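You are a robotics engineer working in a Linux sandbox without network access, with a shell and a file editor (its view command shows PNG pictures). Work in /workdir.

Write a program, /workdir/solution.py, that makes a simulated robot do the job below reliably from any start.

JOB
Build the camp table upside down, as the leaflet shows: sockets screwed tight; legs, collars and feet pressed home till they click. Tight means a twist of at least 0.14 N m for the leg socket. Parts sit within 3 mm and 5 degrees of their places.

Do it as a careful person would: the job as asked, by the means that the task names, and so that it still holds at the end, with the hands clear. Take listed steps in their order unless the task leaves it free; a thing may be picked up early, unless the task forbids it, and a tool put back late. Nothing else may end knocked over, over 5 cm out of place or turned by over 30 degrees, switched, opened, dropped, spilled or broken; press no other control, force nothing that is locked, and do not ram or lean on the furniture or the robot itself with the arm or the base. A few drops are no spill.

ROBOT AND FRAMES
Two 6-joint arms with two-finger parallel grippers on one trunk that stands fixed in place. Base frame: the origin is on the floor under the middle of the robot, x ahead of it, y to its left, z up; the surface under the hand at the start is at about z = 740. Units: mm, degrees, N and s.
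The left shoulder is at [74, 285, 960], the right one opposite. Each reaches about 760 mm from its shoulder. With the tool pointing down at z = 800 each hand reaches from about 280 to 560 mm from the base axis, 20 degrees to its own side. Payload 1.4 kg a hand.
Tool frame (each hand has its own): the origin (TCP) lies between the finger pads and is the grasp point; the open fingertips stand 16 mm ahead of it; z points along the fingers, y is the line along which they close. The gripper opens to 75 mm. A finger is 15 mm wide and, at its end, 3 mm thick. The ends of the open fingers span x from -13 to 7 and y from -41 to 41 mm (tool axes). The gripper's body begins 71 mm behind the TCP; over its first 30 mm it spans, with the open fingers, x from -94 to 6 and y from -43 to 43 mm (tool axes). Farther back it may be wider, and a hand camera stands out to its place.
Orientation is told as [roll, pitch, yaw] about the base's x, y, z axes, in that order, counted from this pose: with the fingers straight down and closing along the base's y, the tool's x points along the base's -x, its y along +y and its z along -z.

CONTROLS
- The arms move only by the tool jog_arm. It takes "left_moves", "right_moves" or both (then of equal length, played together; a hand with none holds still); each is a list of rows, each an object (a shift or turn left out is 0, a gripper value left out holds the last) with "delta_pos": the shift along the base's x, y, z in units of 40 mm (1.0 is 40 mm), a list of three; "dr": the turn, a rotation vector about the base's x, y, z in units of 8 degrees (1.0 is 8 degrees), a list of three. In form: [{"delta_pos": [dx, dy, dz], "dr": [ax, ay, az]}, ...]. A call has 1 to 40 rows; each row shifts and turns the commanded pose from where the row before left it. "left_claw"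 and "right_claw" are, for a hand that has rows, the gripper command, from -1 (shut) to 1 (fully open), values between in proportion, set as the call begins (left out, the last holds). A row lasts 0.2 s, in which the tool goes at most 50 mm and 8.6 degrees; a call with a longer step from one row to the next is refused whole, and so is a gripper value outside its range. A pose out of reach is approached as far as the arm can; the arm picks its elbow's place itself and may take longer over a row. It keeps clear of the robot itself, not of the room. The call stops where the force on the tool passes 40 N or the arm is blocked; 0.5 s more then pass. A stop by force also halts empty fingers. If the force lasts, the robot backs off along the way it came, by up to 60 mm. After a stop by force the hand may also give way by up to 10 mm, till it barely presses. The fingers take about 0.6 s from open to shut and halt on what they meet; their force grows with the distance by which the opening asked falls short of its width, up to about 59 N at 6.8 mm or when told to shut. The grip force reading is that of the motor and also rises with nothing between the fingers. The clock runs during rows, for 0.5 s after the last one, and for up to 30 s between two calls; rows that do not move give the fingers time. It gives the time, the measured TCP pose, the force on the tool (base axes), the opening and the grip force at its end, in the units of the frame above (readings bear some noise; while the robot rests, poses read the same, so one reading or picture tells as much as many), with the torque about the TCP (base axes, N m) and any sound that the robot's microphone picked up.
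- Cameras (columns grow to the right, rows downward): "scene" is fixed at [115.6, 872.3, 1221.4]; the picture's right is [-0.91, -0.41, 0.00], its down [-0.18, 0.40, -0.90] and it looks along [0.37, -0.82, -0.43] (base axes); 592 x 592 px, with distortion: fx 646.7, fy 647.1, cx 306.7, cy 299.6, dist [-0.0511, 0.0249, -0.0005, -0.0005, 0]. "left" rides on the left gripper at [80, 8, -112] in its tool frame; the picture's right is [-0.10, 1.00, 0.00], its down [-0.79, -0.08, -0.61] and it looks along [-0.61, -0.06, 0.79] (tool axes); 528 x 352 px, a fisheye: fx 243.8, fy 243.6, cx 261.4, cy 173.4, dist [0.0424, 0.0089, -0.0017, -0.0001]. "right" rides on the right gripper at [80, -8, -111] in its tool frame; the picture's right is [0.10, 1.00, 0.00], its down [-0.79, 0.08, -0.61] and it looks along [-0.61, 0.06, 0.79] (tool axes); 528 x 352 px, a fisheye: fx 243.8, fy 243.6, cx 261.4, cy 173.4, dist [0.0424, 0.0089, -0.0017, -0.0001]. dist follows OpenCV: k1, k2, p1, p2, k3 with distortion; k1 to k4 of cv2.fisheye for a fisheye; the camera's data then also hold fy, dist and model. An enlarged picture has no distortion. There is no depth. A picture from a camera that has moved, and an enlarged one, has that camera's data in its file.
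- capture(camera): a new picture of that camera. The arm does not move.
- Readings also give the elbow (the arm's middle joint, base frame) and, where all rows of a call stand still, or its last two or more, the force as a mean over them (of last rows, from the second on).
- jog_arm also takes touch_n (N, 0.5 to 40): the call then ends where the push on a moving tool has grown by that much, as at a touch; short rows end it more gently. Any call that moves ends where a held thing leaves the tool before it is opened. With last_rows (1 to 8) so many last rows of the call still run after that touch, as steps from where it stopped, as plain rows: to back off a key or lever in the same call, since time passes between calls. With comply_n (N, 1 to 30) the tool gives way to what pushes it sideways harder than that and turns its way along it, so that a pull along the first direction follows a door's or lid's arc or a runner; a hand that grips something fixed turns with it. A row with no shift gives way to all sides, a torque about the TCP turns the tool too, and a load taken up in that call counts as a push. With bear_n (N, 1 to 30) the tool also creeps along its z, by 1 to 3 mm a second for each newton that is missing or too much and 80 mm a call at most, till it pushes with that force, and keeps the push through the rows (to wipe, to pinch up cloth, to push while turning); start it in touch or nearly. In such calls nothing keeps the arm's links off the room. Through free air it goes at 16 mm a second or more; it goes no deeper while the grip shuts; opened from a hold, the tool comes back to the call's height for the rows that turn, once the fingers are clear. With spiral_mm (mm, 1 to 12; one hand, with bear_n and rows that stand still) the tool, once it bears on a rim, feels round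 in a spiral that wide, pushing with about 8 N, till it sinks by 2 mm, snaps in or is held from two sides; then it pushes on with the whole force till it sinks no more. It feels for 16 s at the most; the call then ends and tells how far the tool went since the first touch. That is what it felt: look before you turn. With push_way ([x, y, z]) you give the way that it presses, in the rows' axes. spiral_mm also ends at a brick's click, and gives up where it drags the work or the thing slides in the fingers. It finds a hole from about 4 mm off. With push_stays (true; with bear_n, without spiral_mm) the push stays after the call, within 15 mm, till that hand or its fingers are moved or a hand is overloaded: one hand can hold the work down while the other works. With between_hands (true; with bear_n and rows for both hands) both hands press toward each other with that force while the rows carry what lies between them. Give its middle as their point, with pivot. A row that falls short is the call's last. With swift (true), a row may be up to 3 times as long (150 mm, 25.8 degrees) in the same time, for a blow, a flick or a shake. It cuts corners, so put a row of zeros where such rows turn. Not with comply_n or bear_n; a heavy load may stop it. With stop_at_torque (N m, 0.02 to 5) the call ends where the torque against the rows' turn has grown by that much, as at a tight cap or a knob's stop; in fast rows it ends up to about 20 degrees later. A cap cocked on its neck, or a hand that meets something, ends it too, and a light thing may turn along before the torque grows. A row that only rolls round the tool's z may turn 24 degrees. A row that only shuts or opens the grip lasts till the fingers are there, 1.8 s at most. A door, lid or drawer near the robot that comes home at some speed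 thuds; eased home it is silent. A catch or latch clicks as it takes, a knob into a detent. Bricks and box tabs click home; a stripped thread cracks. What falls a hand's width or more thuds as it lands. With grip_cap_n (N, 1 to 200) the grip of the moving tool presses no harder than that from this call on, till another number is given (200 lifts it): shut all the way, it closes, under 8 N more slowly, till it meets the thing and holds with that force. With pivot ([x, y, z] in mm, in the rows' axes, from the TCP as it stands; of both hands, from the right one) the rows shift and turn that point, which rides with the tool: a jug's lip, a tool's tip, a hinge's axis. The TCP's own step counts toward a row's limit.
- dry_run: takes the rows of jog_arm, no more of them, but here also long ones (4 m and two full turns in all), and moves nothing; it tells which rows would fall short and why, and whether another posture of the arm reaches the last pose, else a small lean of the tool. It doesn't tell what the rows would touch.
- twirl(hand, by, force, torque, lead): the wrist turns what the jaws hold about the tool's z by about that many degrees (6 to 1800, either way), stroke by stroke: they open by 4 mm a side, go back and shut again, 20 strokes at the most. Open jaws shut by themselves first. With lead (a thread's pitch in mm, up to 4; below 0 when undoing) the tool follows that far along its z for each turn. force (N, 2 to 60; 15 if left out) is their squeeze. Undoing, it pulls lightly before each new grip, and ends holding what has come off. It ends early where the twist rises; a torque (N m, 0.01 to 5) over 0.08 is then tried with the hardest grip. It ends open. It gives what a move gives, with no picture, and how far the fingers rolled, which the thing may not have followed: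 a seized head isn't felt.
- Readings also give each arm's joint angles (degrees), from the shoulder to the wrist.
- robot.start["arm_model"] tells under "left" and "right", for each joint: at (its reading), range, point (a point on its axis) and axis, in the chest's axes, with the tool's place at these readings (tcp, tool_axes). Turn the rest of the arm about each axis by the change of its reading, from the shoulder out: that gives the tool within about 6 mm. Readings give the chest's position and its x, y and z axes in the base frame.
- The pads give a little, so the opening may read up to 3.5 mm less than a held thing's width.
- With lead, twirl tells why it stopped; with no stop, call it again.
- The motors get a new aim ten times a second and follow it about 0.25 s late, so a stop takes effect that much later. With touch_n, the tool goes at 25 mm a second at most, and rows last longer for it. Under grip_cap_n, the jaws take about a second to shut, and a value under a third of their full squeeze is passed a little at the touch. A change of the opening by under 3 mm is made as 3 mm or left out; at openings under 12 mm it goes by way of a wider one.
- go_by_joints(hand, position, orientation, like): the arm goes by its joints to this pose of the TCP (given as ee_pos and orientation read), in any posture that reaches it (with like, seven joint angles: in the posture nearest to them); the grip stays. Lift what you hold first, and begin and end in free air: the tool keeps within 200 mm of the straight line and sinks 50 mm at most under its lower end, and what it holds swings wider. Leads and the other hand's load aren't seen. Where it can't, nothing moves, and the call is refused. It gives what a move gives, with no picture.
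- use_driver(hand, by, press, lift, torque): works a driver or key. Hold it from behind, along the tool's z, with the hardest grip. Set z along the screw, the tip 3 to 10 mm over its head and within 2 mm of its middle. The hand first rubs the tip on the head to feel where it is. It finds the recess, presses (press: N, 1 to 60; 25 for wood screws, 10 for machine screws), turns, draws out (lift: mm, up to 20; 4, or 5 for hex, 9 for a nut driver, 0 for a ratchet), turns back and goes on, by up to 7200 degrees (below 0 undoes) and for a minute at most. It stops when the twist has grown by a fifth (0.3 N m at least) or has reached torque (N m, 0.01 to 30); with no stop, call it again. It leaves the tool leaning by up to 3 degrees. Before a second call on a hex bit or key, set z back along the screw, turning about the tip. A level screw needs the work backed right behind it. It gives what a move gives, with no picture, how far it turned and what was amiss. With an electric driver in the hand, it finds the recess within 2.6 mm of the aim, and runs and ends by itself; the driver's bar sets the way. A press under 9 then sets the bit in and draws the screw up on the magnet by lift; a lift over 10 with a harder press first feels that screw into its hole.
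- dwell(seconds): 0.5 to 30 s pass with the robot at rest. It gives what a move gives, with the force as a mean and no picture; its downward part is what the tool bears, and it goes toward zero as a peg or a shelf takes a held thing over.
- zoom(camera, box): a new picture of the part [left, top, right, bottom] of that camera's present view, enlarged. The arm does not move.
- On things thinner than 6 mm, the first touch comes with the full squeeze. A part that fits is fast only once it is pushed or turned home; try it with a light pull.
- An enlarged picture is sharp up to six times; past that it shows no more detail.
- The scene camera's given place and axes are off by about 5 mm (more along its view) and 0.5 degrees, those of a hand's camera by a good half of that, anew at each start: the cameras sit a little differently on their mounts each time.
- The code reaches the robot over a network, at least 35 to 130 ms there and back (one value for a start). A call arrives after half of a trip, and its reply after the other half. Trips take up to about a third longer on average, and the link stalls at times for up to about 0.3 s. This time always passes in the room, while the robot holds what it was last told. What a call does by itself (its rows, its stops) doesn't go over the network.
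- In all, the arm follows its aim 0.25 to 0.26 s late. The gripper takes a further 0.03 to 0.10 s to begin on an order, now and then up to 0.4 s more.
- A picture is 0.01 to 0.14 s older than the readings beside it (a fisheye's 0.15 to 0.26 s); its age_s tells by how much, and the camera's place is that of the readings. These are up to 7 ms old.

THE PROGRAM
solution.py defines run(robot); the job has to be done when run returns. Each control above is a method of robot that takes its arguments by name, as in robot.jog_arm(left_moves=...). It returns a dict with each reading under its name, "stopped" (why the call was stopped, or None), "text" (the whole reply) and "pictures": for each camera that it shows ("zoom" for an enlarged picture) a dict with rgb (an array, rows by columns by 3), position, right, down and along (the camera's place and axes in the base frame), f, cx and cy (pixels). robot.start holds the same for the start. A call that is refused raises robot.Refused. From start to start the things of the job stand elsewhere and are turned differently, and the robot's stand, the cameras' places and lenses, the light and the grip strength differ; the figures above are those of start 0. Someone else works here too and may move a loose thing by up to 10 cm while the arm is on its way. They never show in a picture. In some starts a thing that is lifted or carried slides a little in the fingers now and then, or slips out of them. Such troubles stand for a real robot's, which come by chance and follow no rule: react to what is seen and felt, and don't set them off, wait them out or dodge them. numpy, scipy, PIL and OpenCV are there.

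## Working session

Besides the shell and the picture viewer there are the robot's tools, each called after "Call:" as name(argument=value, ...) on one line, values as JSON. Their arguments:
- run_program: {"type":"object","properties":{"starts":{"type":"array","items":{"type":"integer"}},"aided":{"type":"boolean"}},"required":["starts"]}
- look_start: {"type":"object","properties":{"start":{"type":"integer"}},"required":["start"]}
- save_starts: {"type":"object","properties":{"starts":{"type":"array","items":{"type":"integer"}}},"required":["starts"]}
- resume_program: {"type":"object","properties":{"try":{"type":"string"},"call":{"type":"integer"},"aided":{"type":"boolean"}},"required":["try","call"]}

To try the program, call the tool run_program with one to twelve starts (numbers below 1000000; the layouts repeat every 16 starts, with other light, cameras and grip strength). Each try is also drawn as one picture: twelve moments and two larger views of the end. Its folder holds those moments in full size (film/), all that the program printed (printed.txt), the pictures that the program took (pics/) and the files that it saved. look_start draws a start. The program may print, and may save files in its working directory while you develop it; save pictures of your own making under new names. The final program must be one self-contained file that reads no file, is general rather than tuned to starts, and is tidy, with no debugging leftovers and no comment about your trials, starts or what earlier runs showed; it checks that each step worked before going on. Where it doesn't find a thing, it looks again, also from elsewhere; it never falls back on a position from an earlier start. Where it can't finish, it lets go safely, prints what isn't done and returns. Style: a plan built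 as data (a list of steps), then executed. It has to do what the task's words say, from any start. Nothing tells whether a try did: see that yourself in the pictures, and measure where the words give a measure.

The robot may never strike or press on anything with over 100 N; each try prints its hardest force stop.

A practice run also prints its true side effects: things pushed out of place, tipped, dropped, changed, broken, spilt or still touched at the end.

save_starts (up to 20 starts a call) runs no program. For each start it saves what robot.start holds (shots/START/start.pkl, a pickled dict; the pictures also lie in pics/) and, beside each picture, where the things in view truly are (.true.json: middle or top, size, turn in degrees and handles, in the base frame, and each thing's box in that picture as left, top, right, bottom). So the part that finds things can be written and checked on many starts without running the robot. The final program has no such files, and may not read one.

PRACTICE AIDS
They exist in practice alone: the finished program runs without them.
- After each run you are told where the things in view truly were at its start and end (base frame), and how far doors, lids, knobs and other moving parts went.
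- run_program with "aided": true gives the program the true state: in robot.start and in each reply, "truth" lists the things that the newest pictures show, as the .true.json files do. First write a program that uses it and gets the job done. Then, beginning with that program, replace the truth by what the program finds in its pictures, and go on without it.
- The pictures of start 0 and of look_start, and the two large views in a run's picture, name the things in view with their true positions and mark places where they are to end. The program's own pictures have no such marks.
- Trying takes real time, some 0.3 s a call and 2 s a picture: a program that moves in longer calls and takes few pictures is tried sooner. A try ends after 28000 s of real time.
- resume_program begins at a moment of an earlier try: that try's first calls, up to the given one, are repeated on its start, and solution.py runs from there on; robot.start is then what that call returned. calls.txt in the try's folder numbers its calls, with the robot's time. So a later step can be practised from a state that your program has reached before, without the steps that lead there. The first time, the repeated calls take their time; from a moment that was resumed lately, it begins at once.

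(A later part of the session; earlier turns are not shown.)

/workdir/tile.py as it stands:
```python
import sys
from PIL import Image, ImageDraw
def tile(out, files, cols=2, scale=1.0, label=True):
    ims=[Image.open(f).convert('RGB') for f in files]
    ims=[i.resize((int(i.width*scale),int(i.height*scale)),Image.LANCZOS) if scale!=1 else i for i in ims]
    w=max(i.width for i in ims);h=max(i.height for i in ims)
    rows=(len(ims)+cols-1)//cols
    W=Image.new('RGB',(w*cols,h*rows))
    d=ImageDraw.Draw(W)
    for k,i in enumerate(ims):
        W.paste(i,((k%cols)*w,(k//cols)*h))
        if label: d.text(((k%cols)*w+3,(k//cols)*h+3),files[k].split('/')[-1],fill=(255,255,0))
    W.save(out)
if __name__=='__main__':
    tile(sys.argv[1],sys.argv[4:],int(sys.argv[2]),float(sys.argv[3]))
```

View /tmp/end038_a.png

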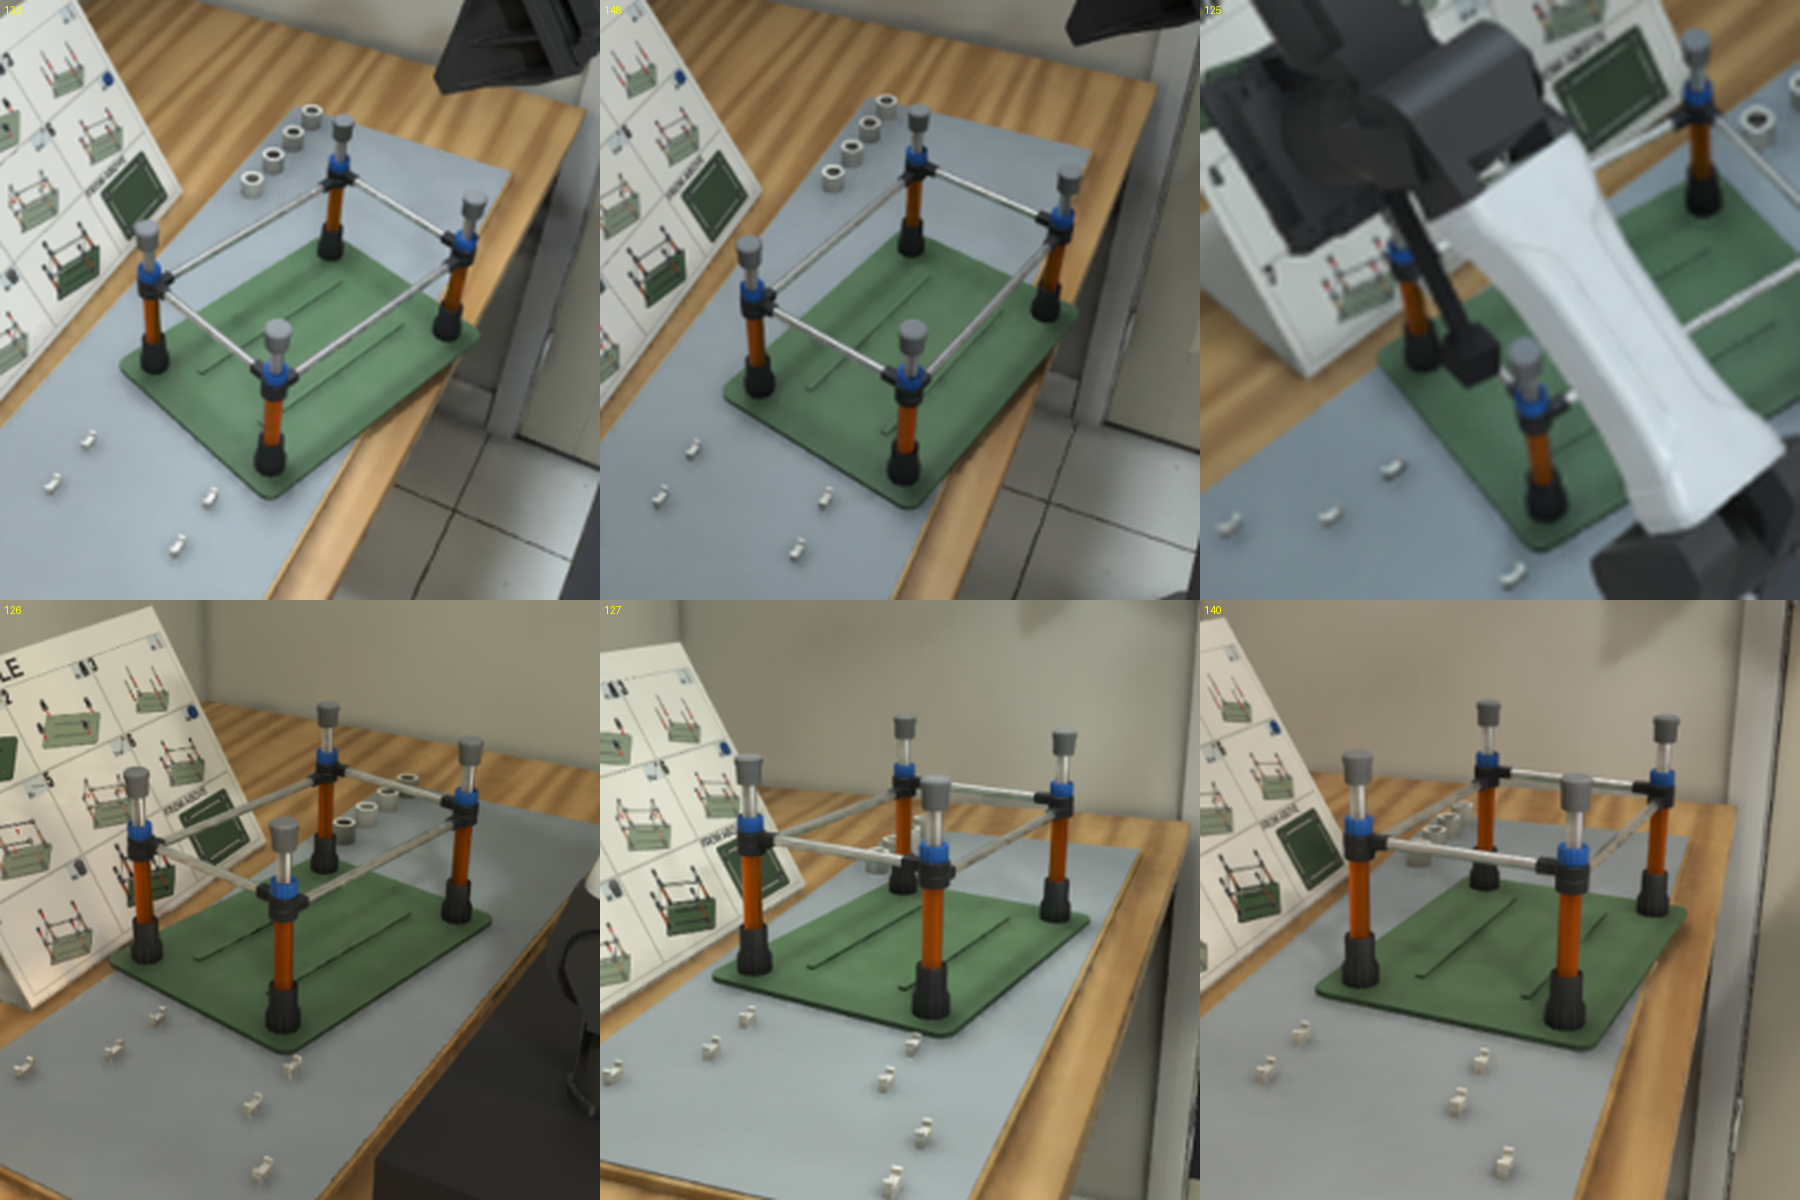

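View /tmp/end038_b.png

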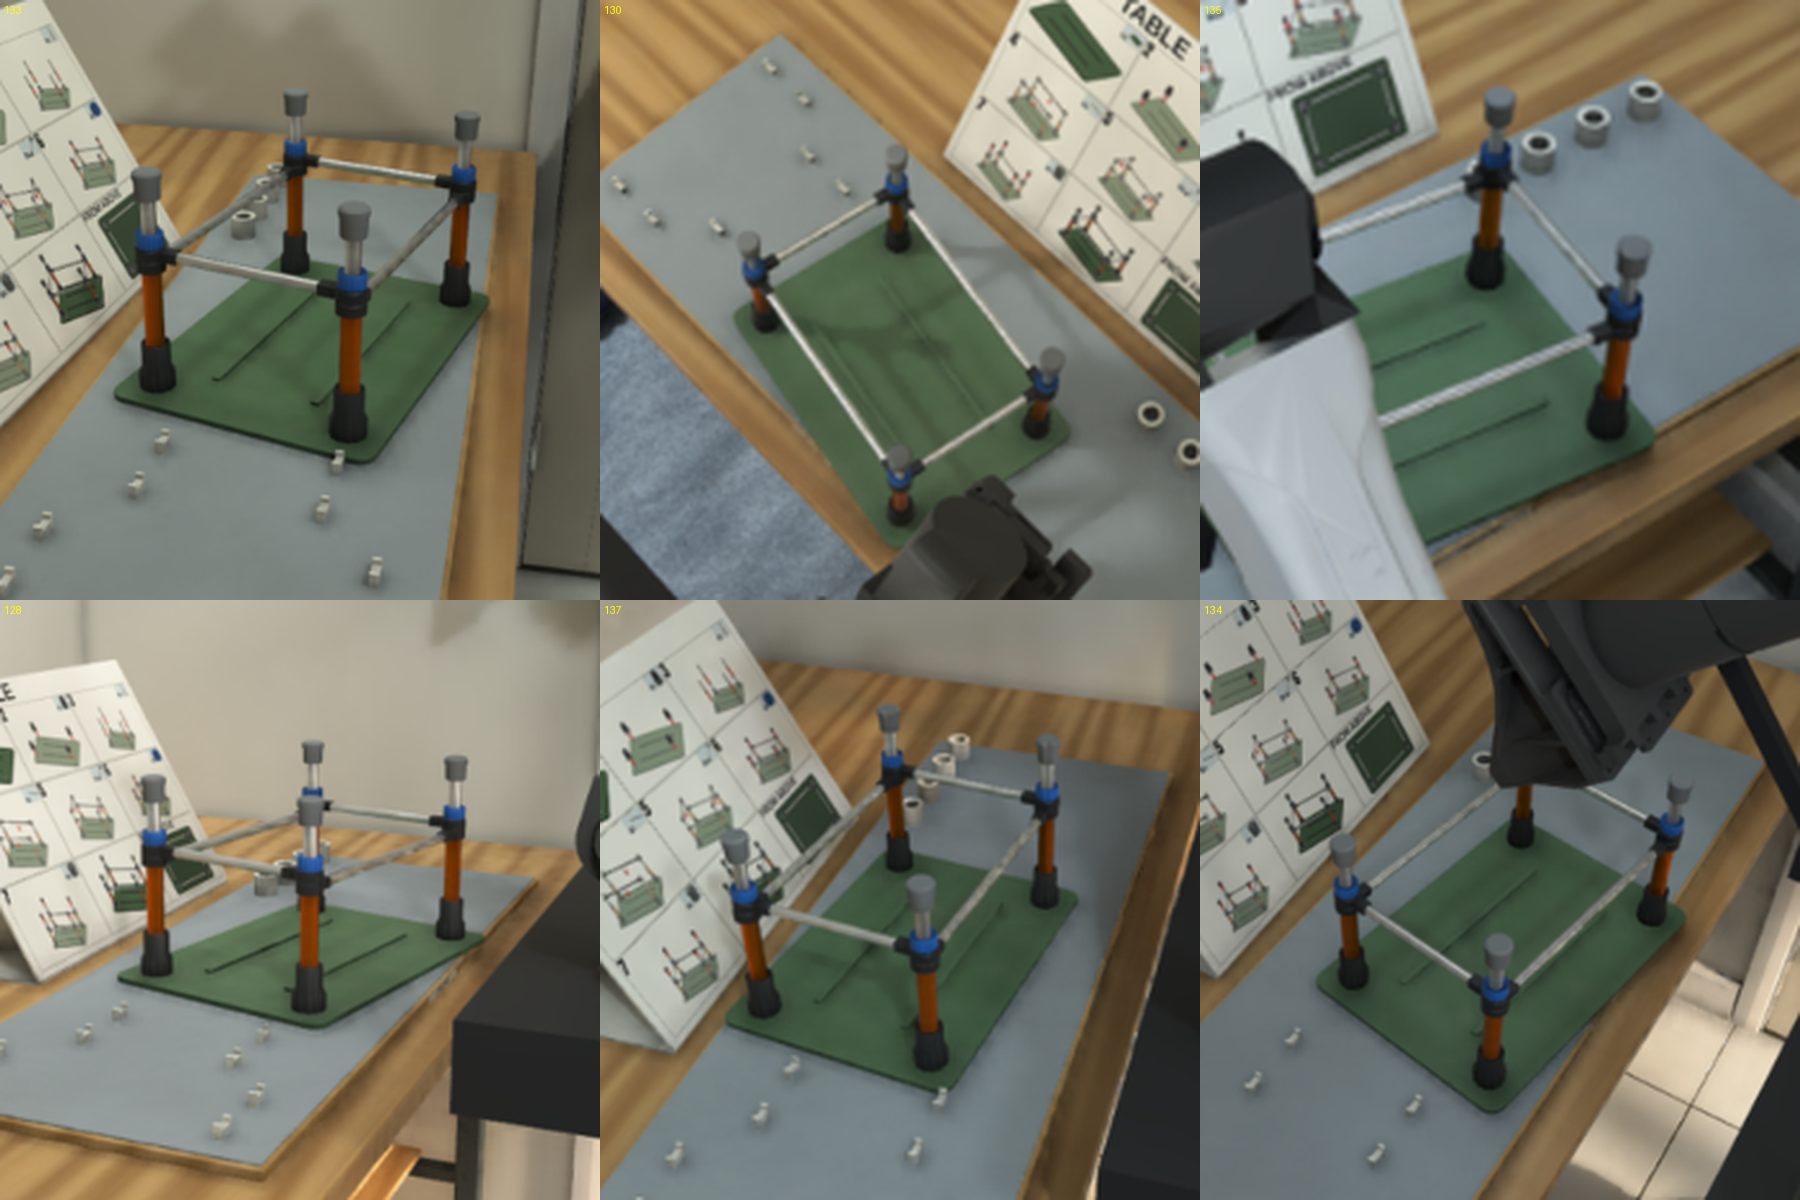

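```bash
cd /workdir && for s in 125 135 134; do ls runs/038_start$s/pics | grep png | tail -4 | tr '\n' ' '; echo; done; F=""; for s in 125 135 134; do F="$F $(ls runs/038_start$s/film/11_*) $(ls runs/038_start$s/pics/*.png | tail -3)"; done; python tile.py /tmp/hid.png 4 0.85 $F
```

```text
982_zoom.png 984_right.png 985_zoom.png 986_zoom.png 
995_zoom.png 997_right.png 998_zoom.png 999_zoom.png 
989_left.png 990_zoom.png 997_left.png 998_zoom.png 
```

View /tmp/hid.png

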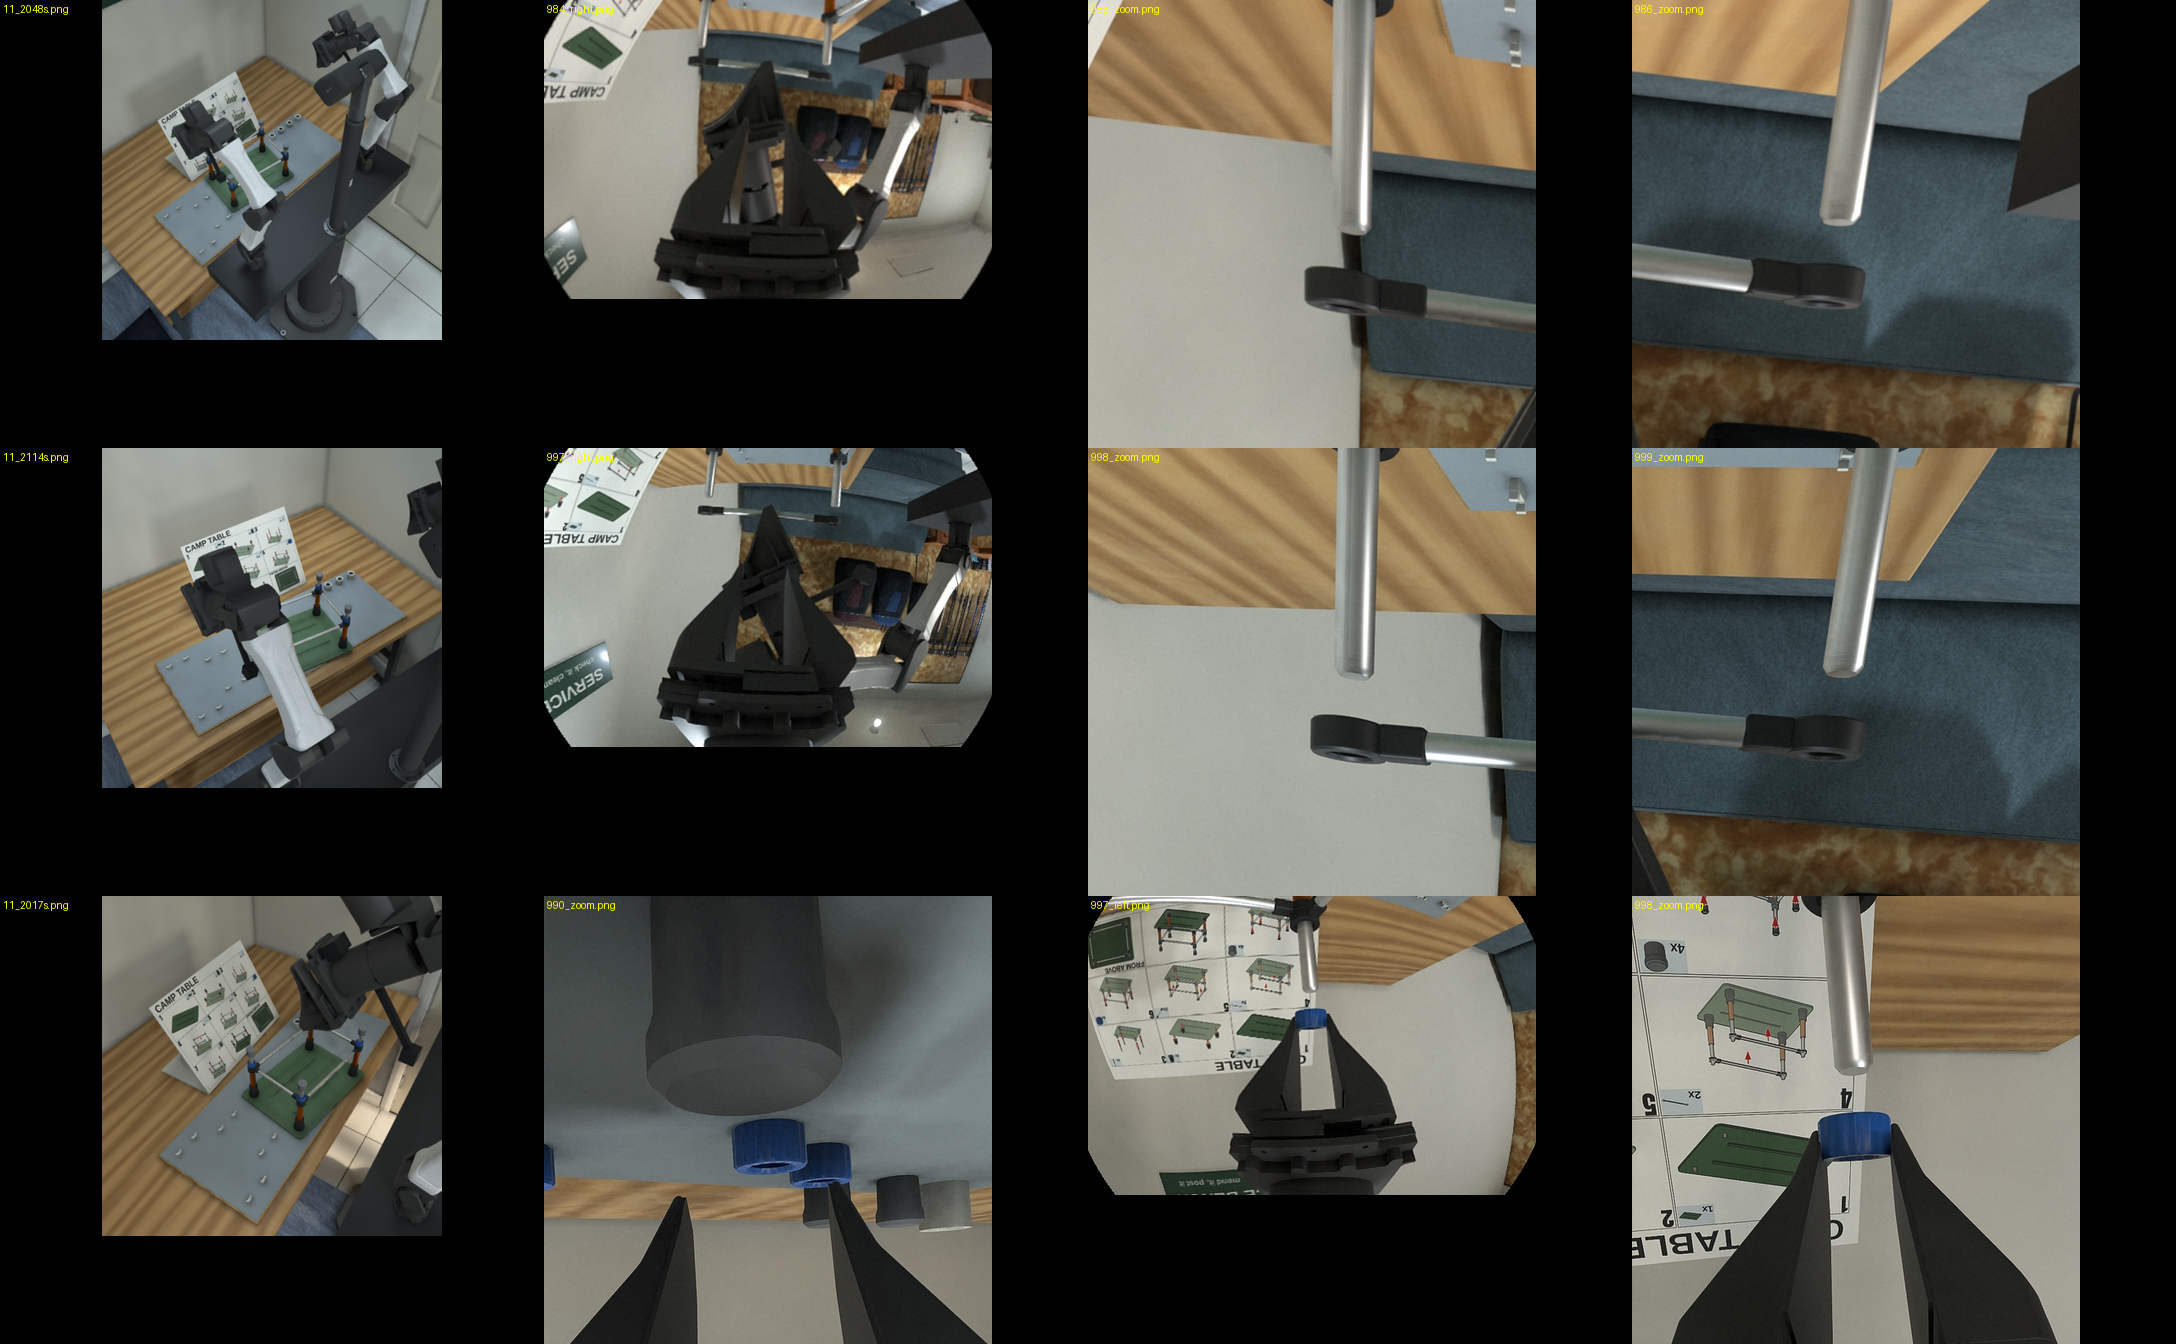

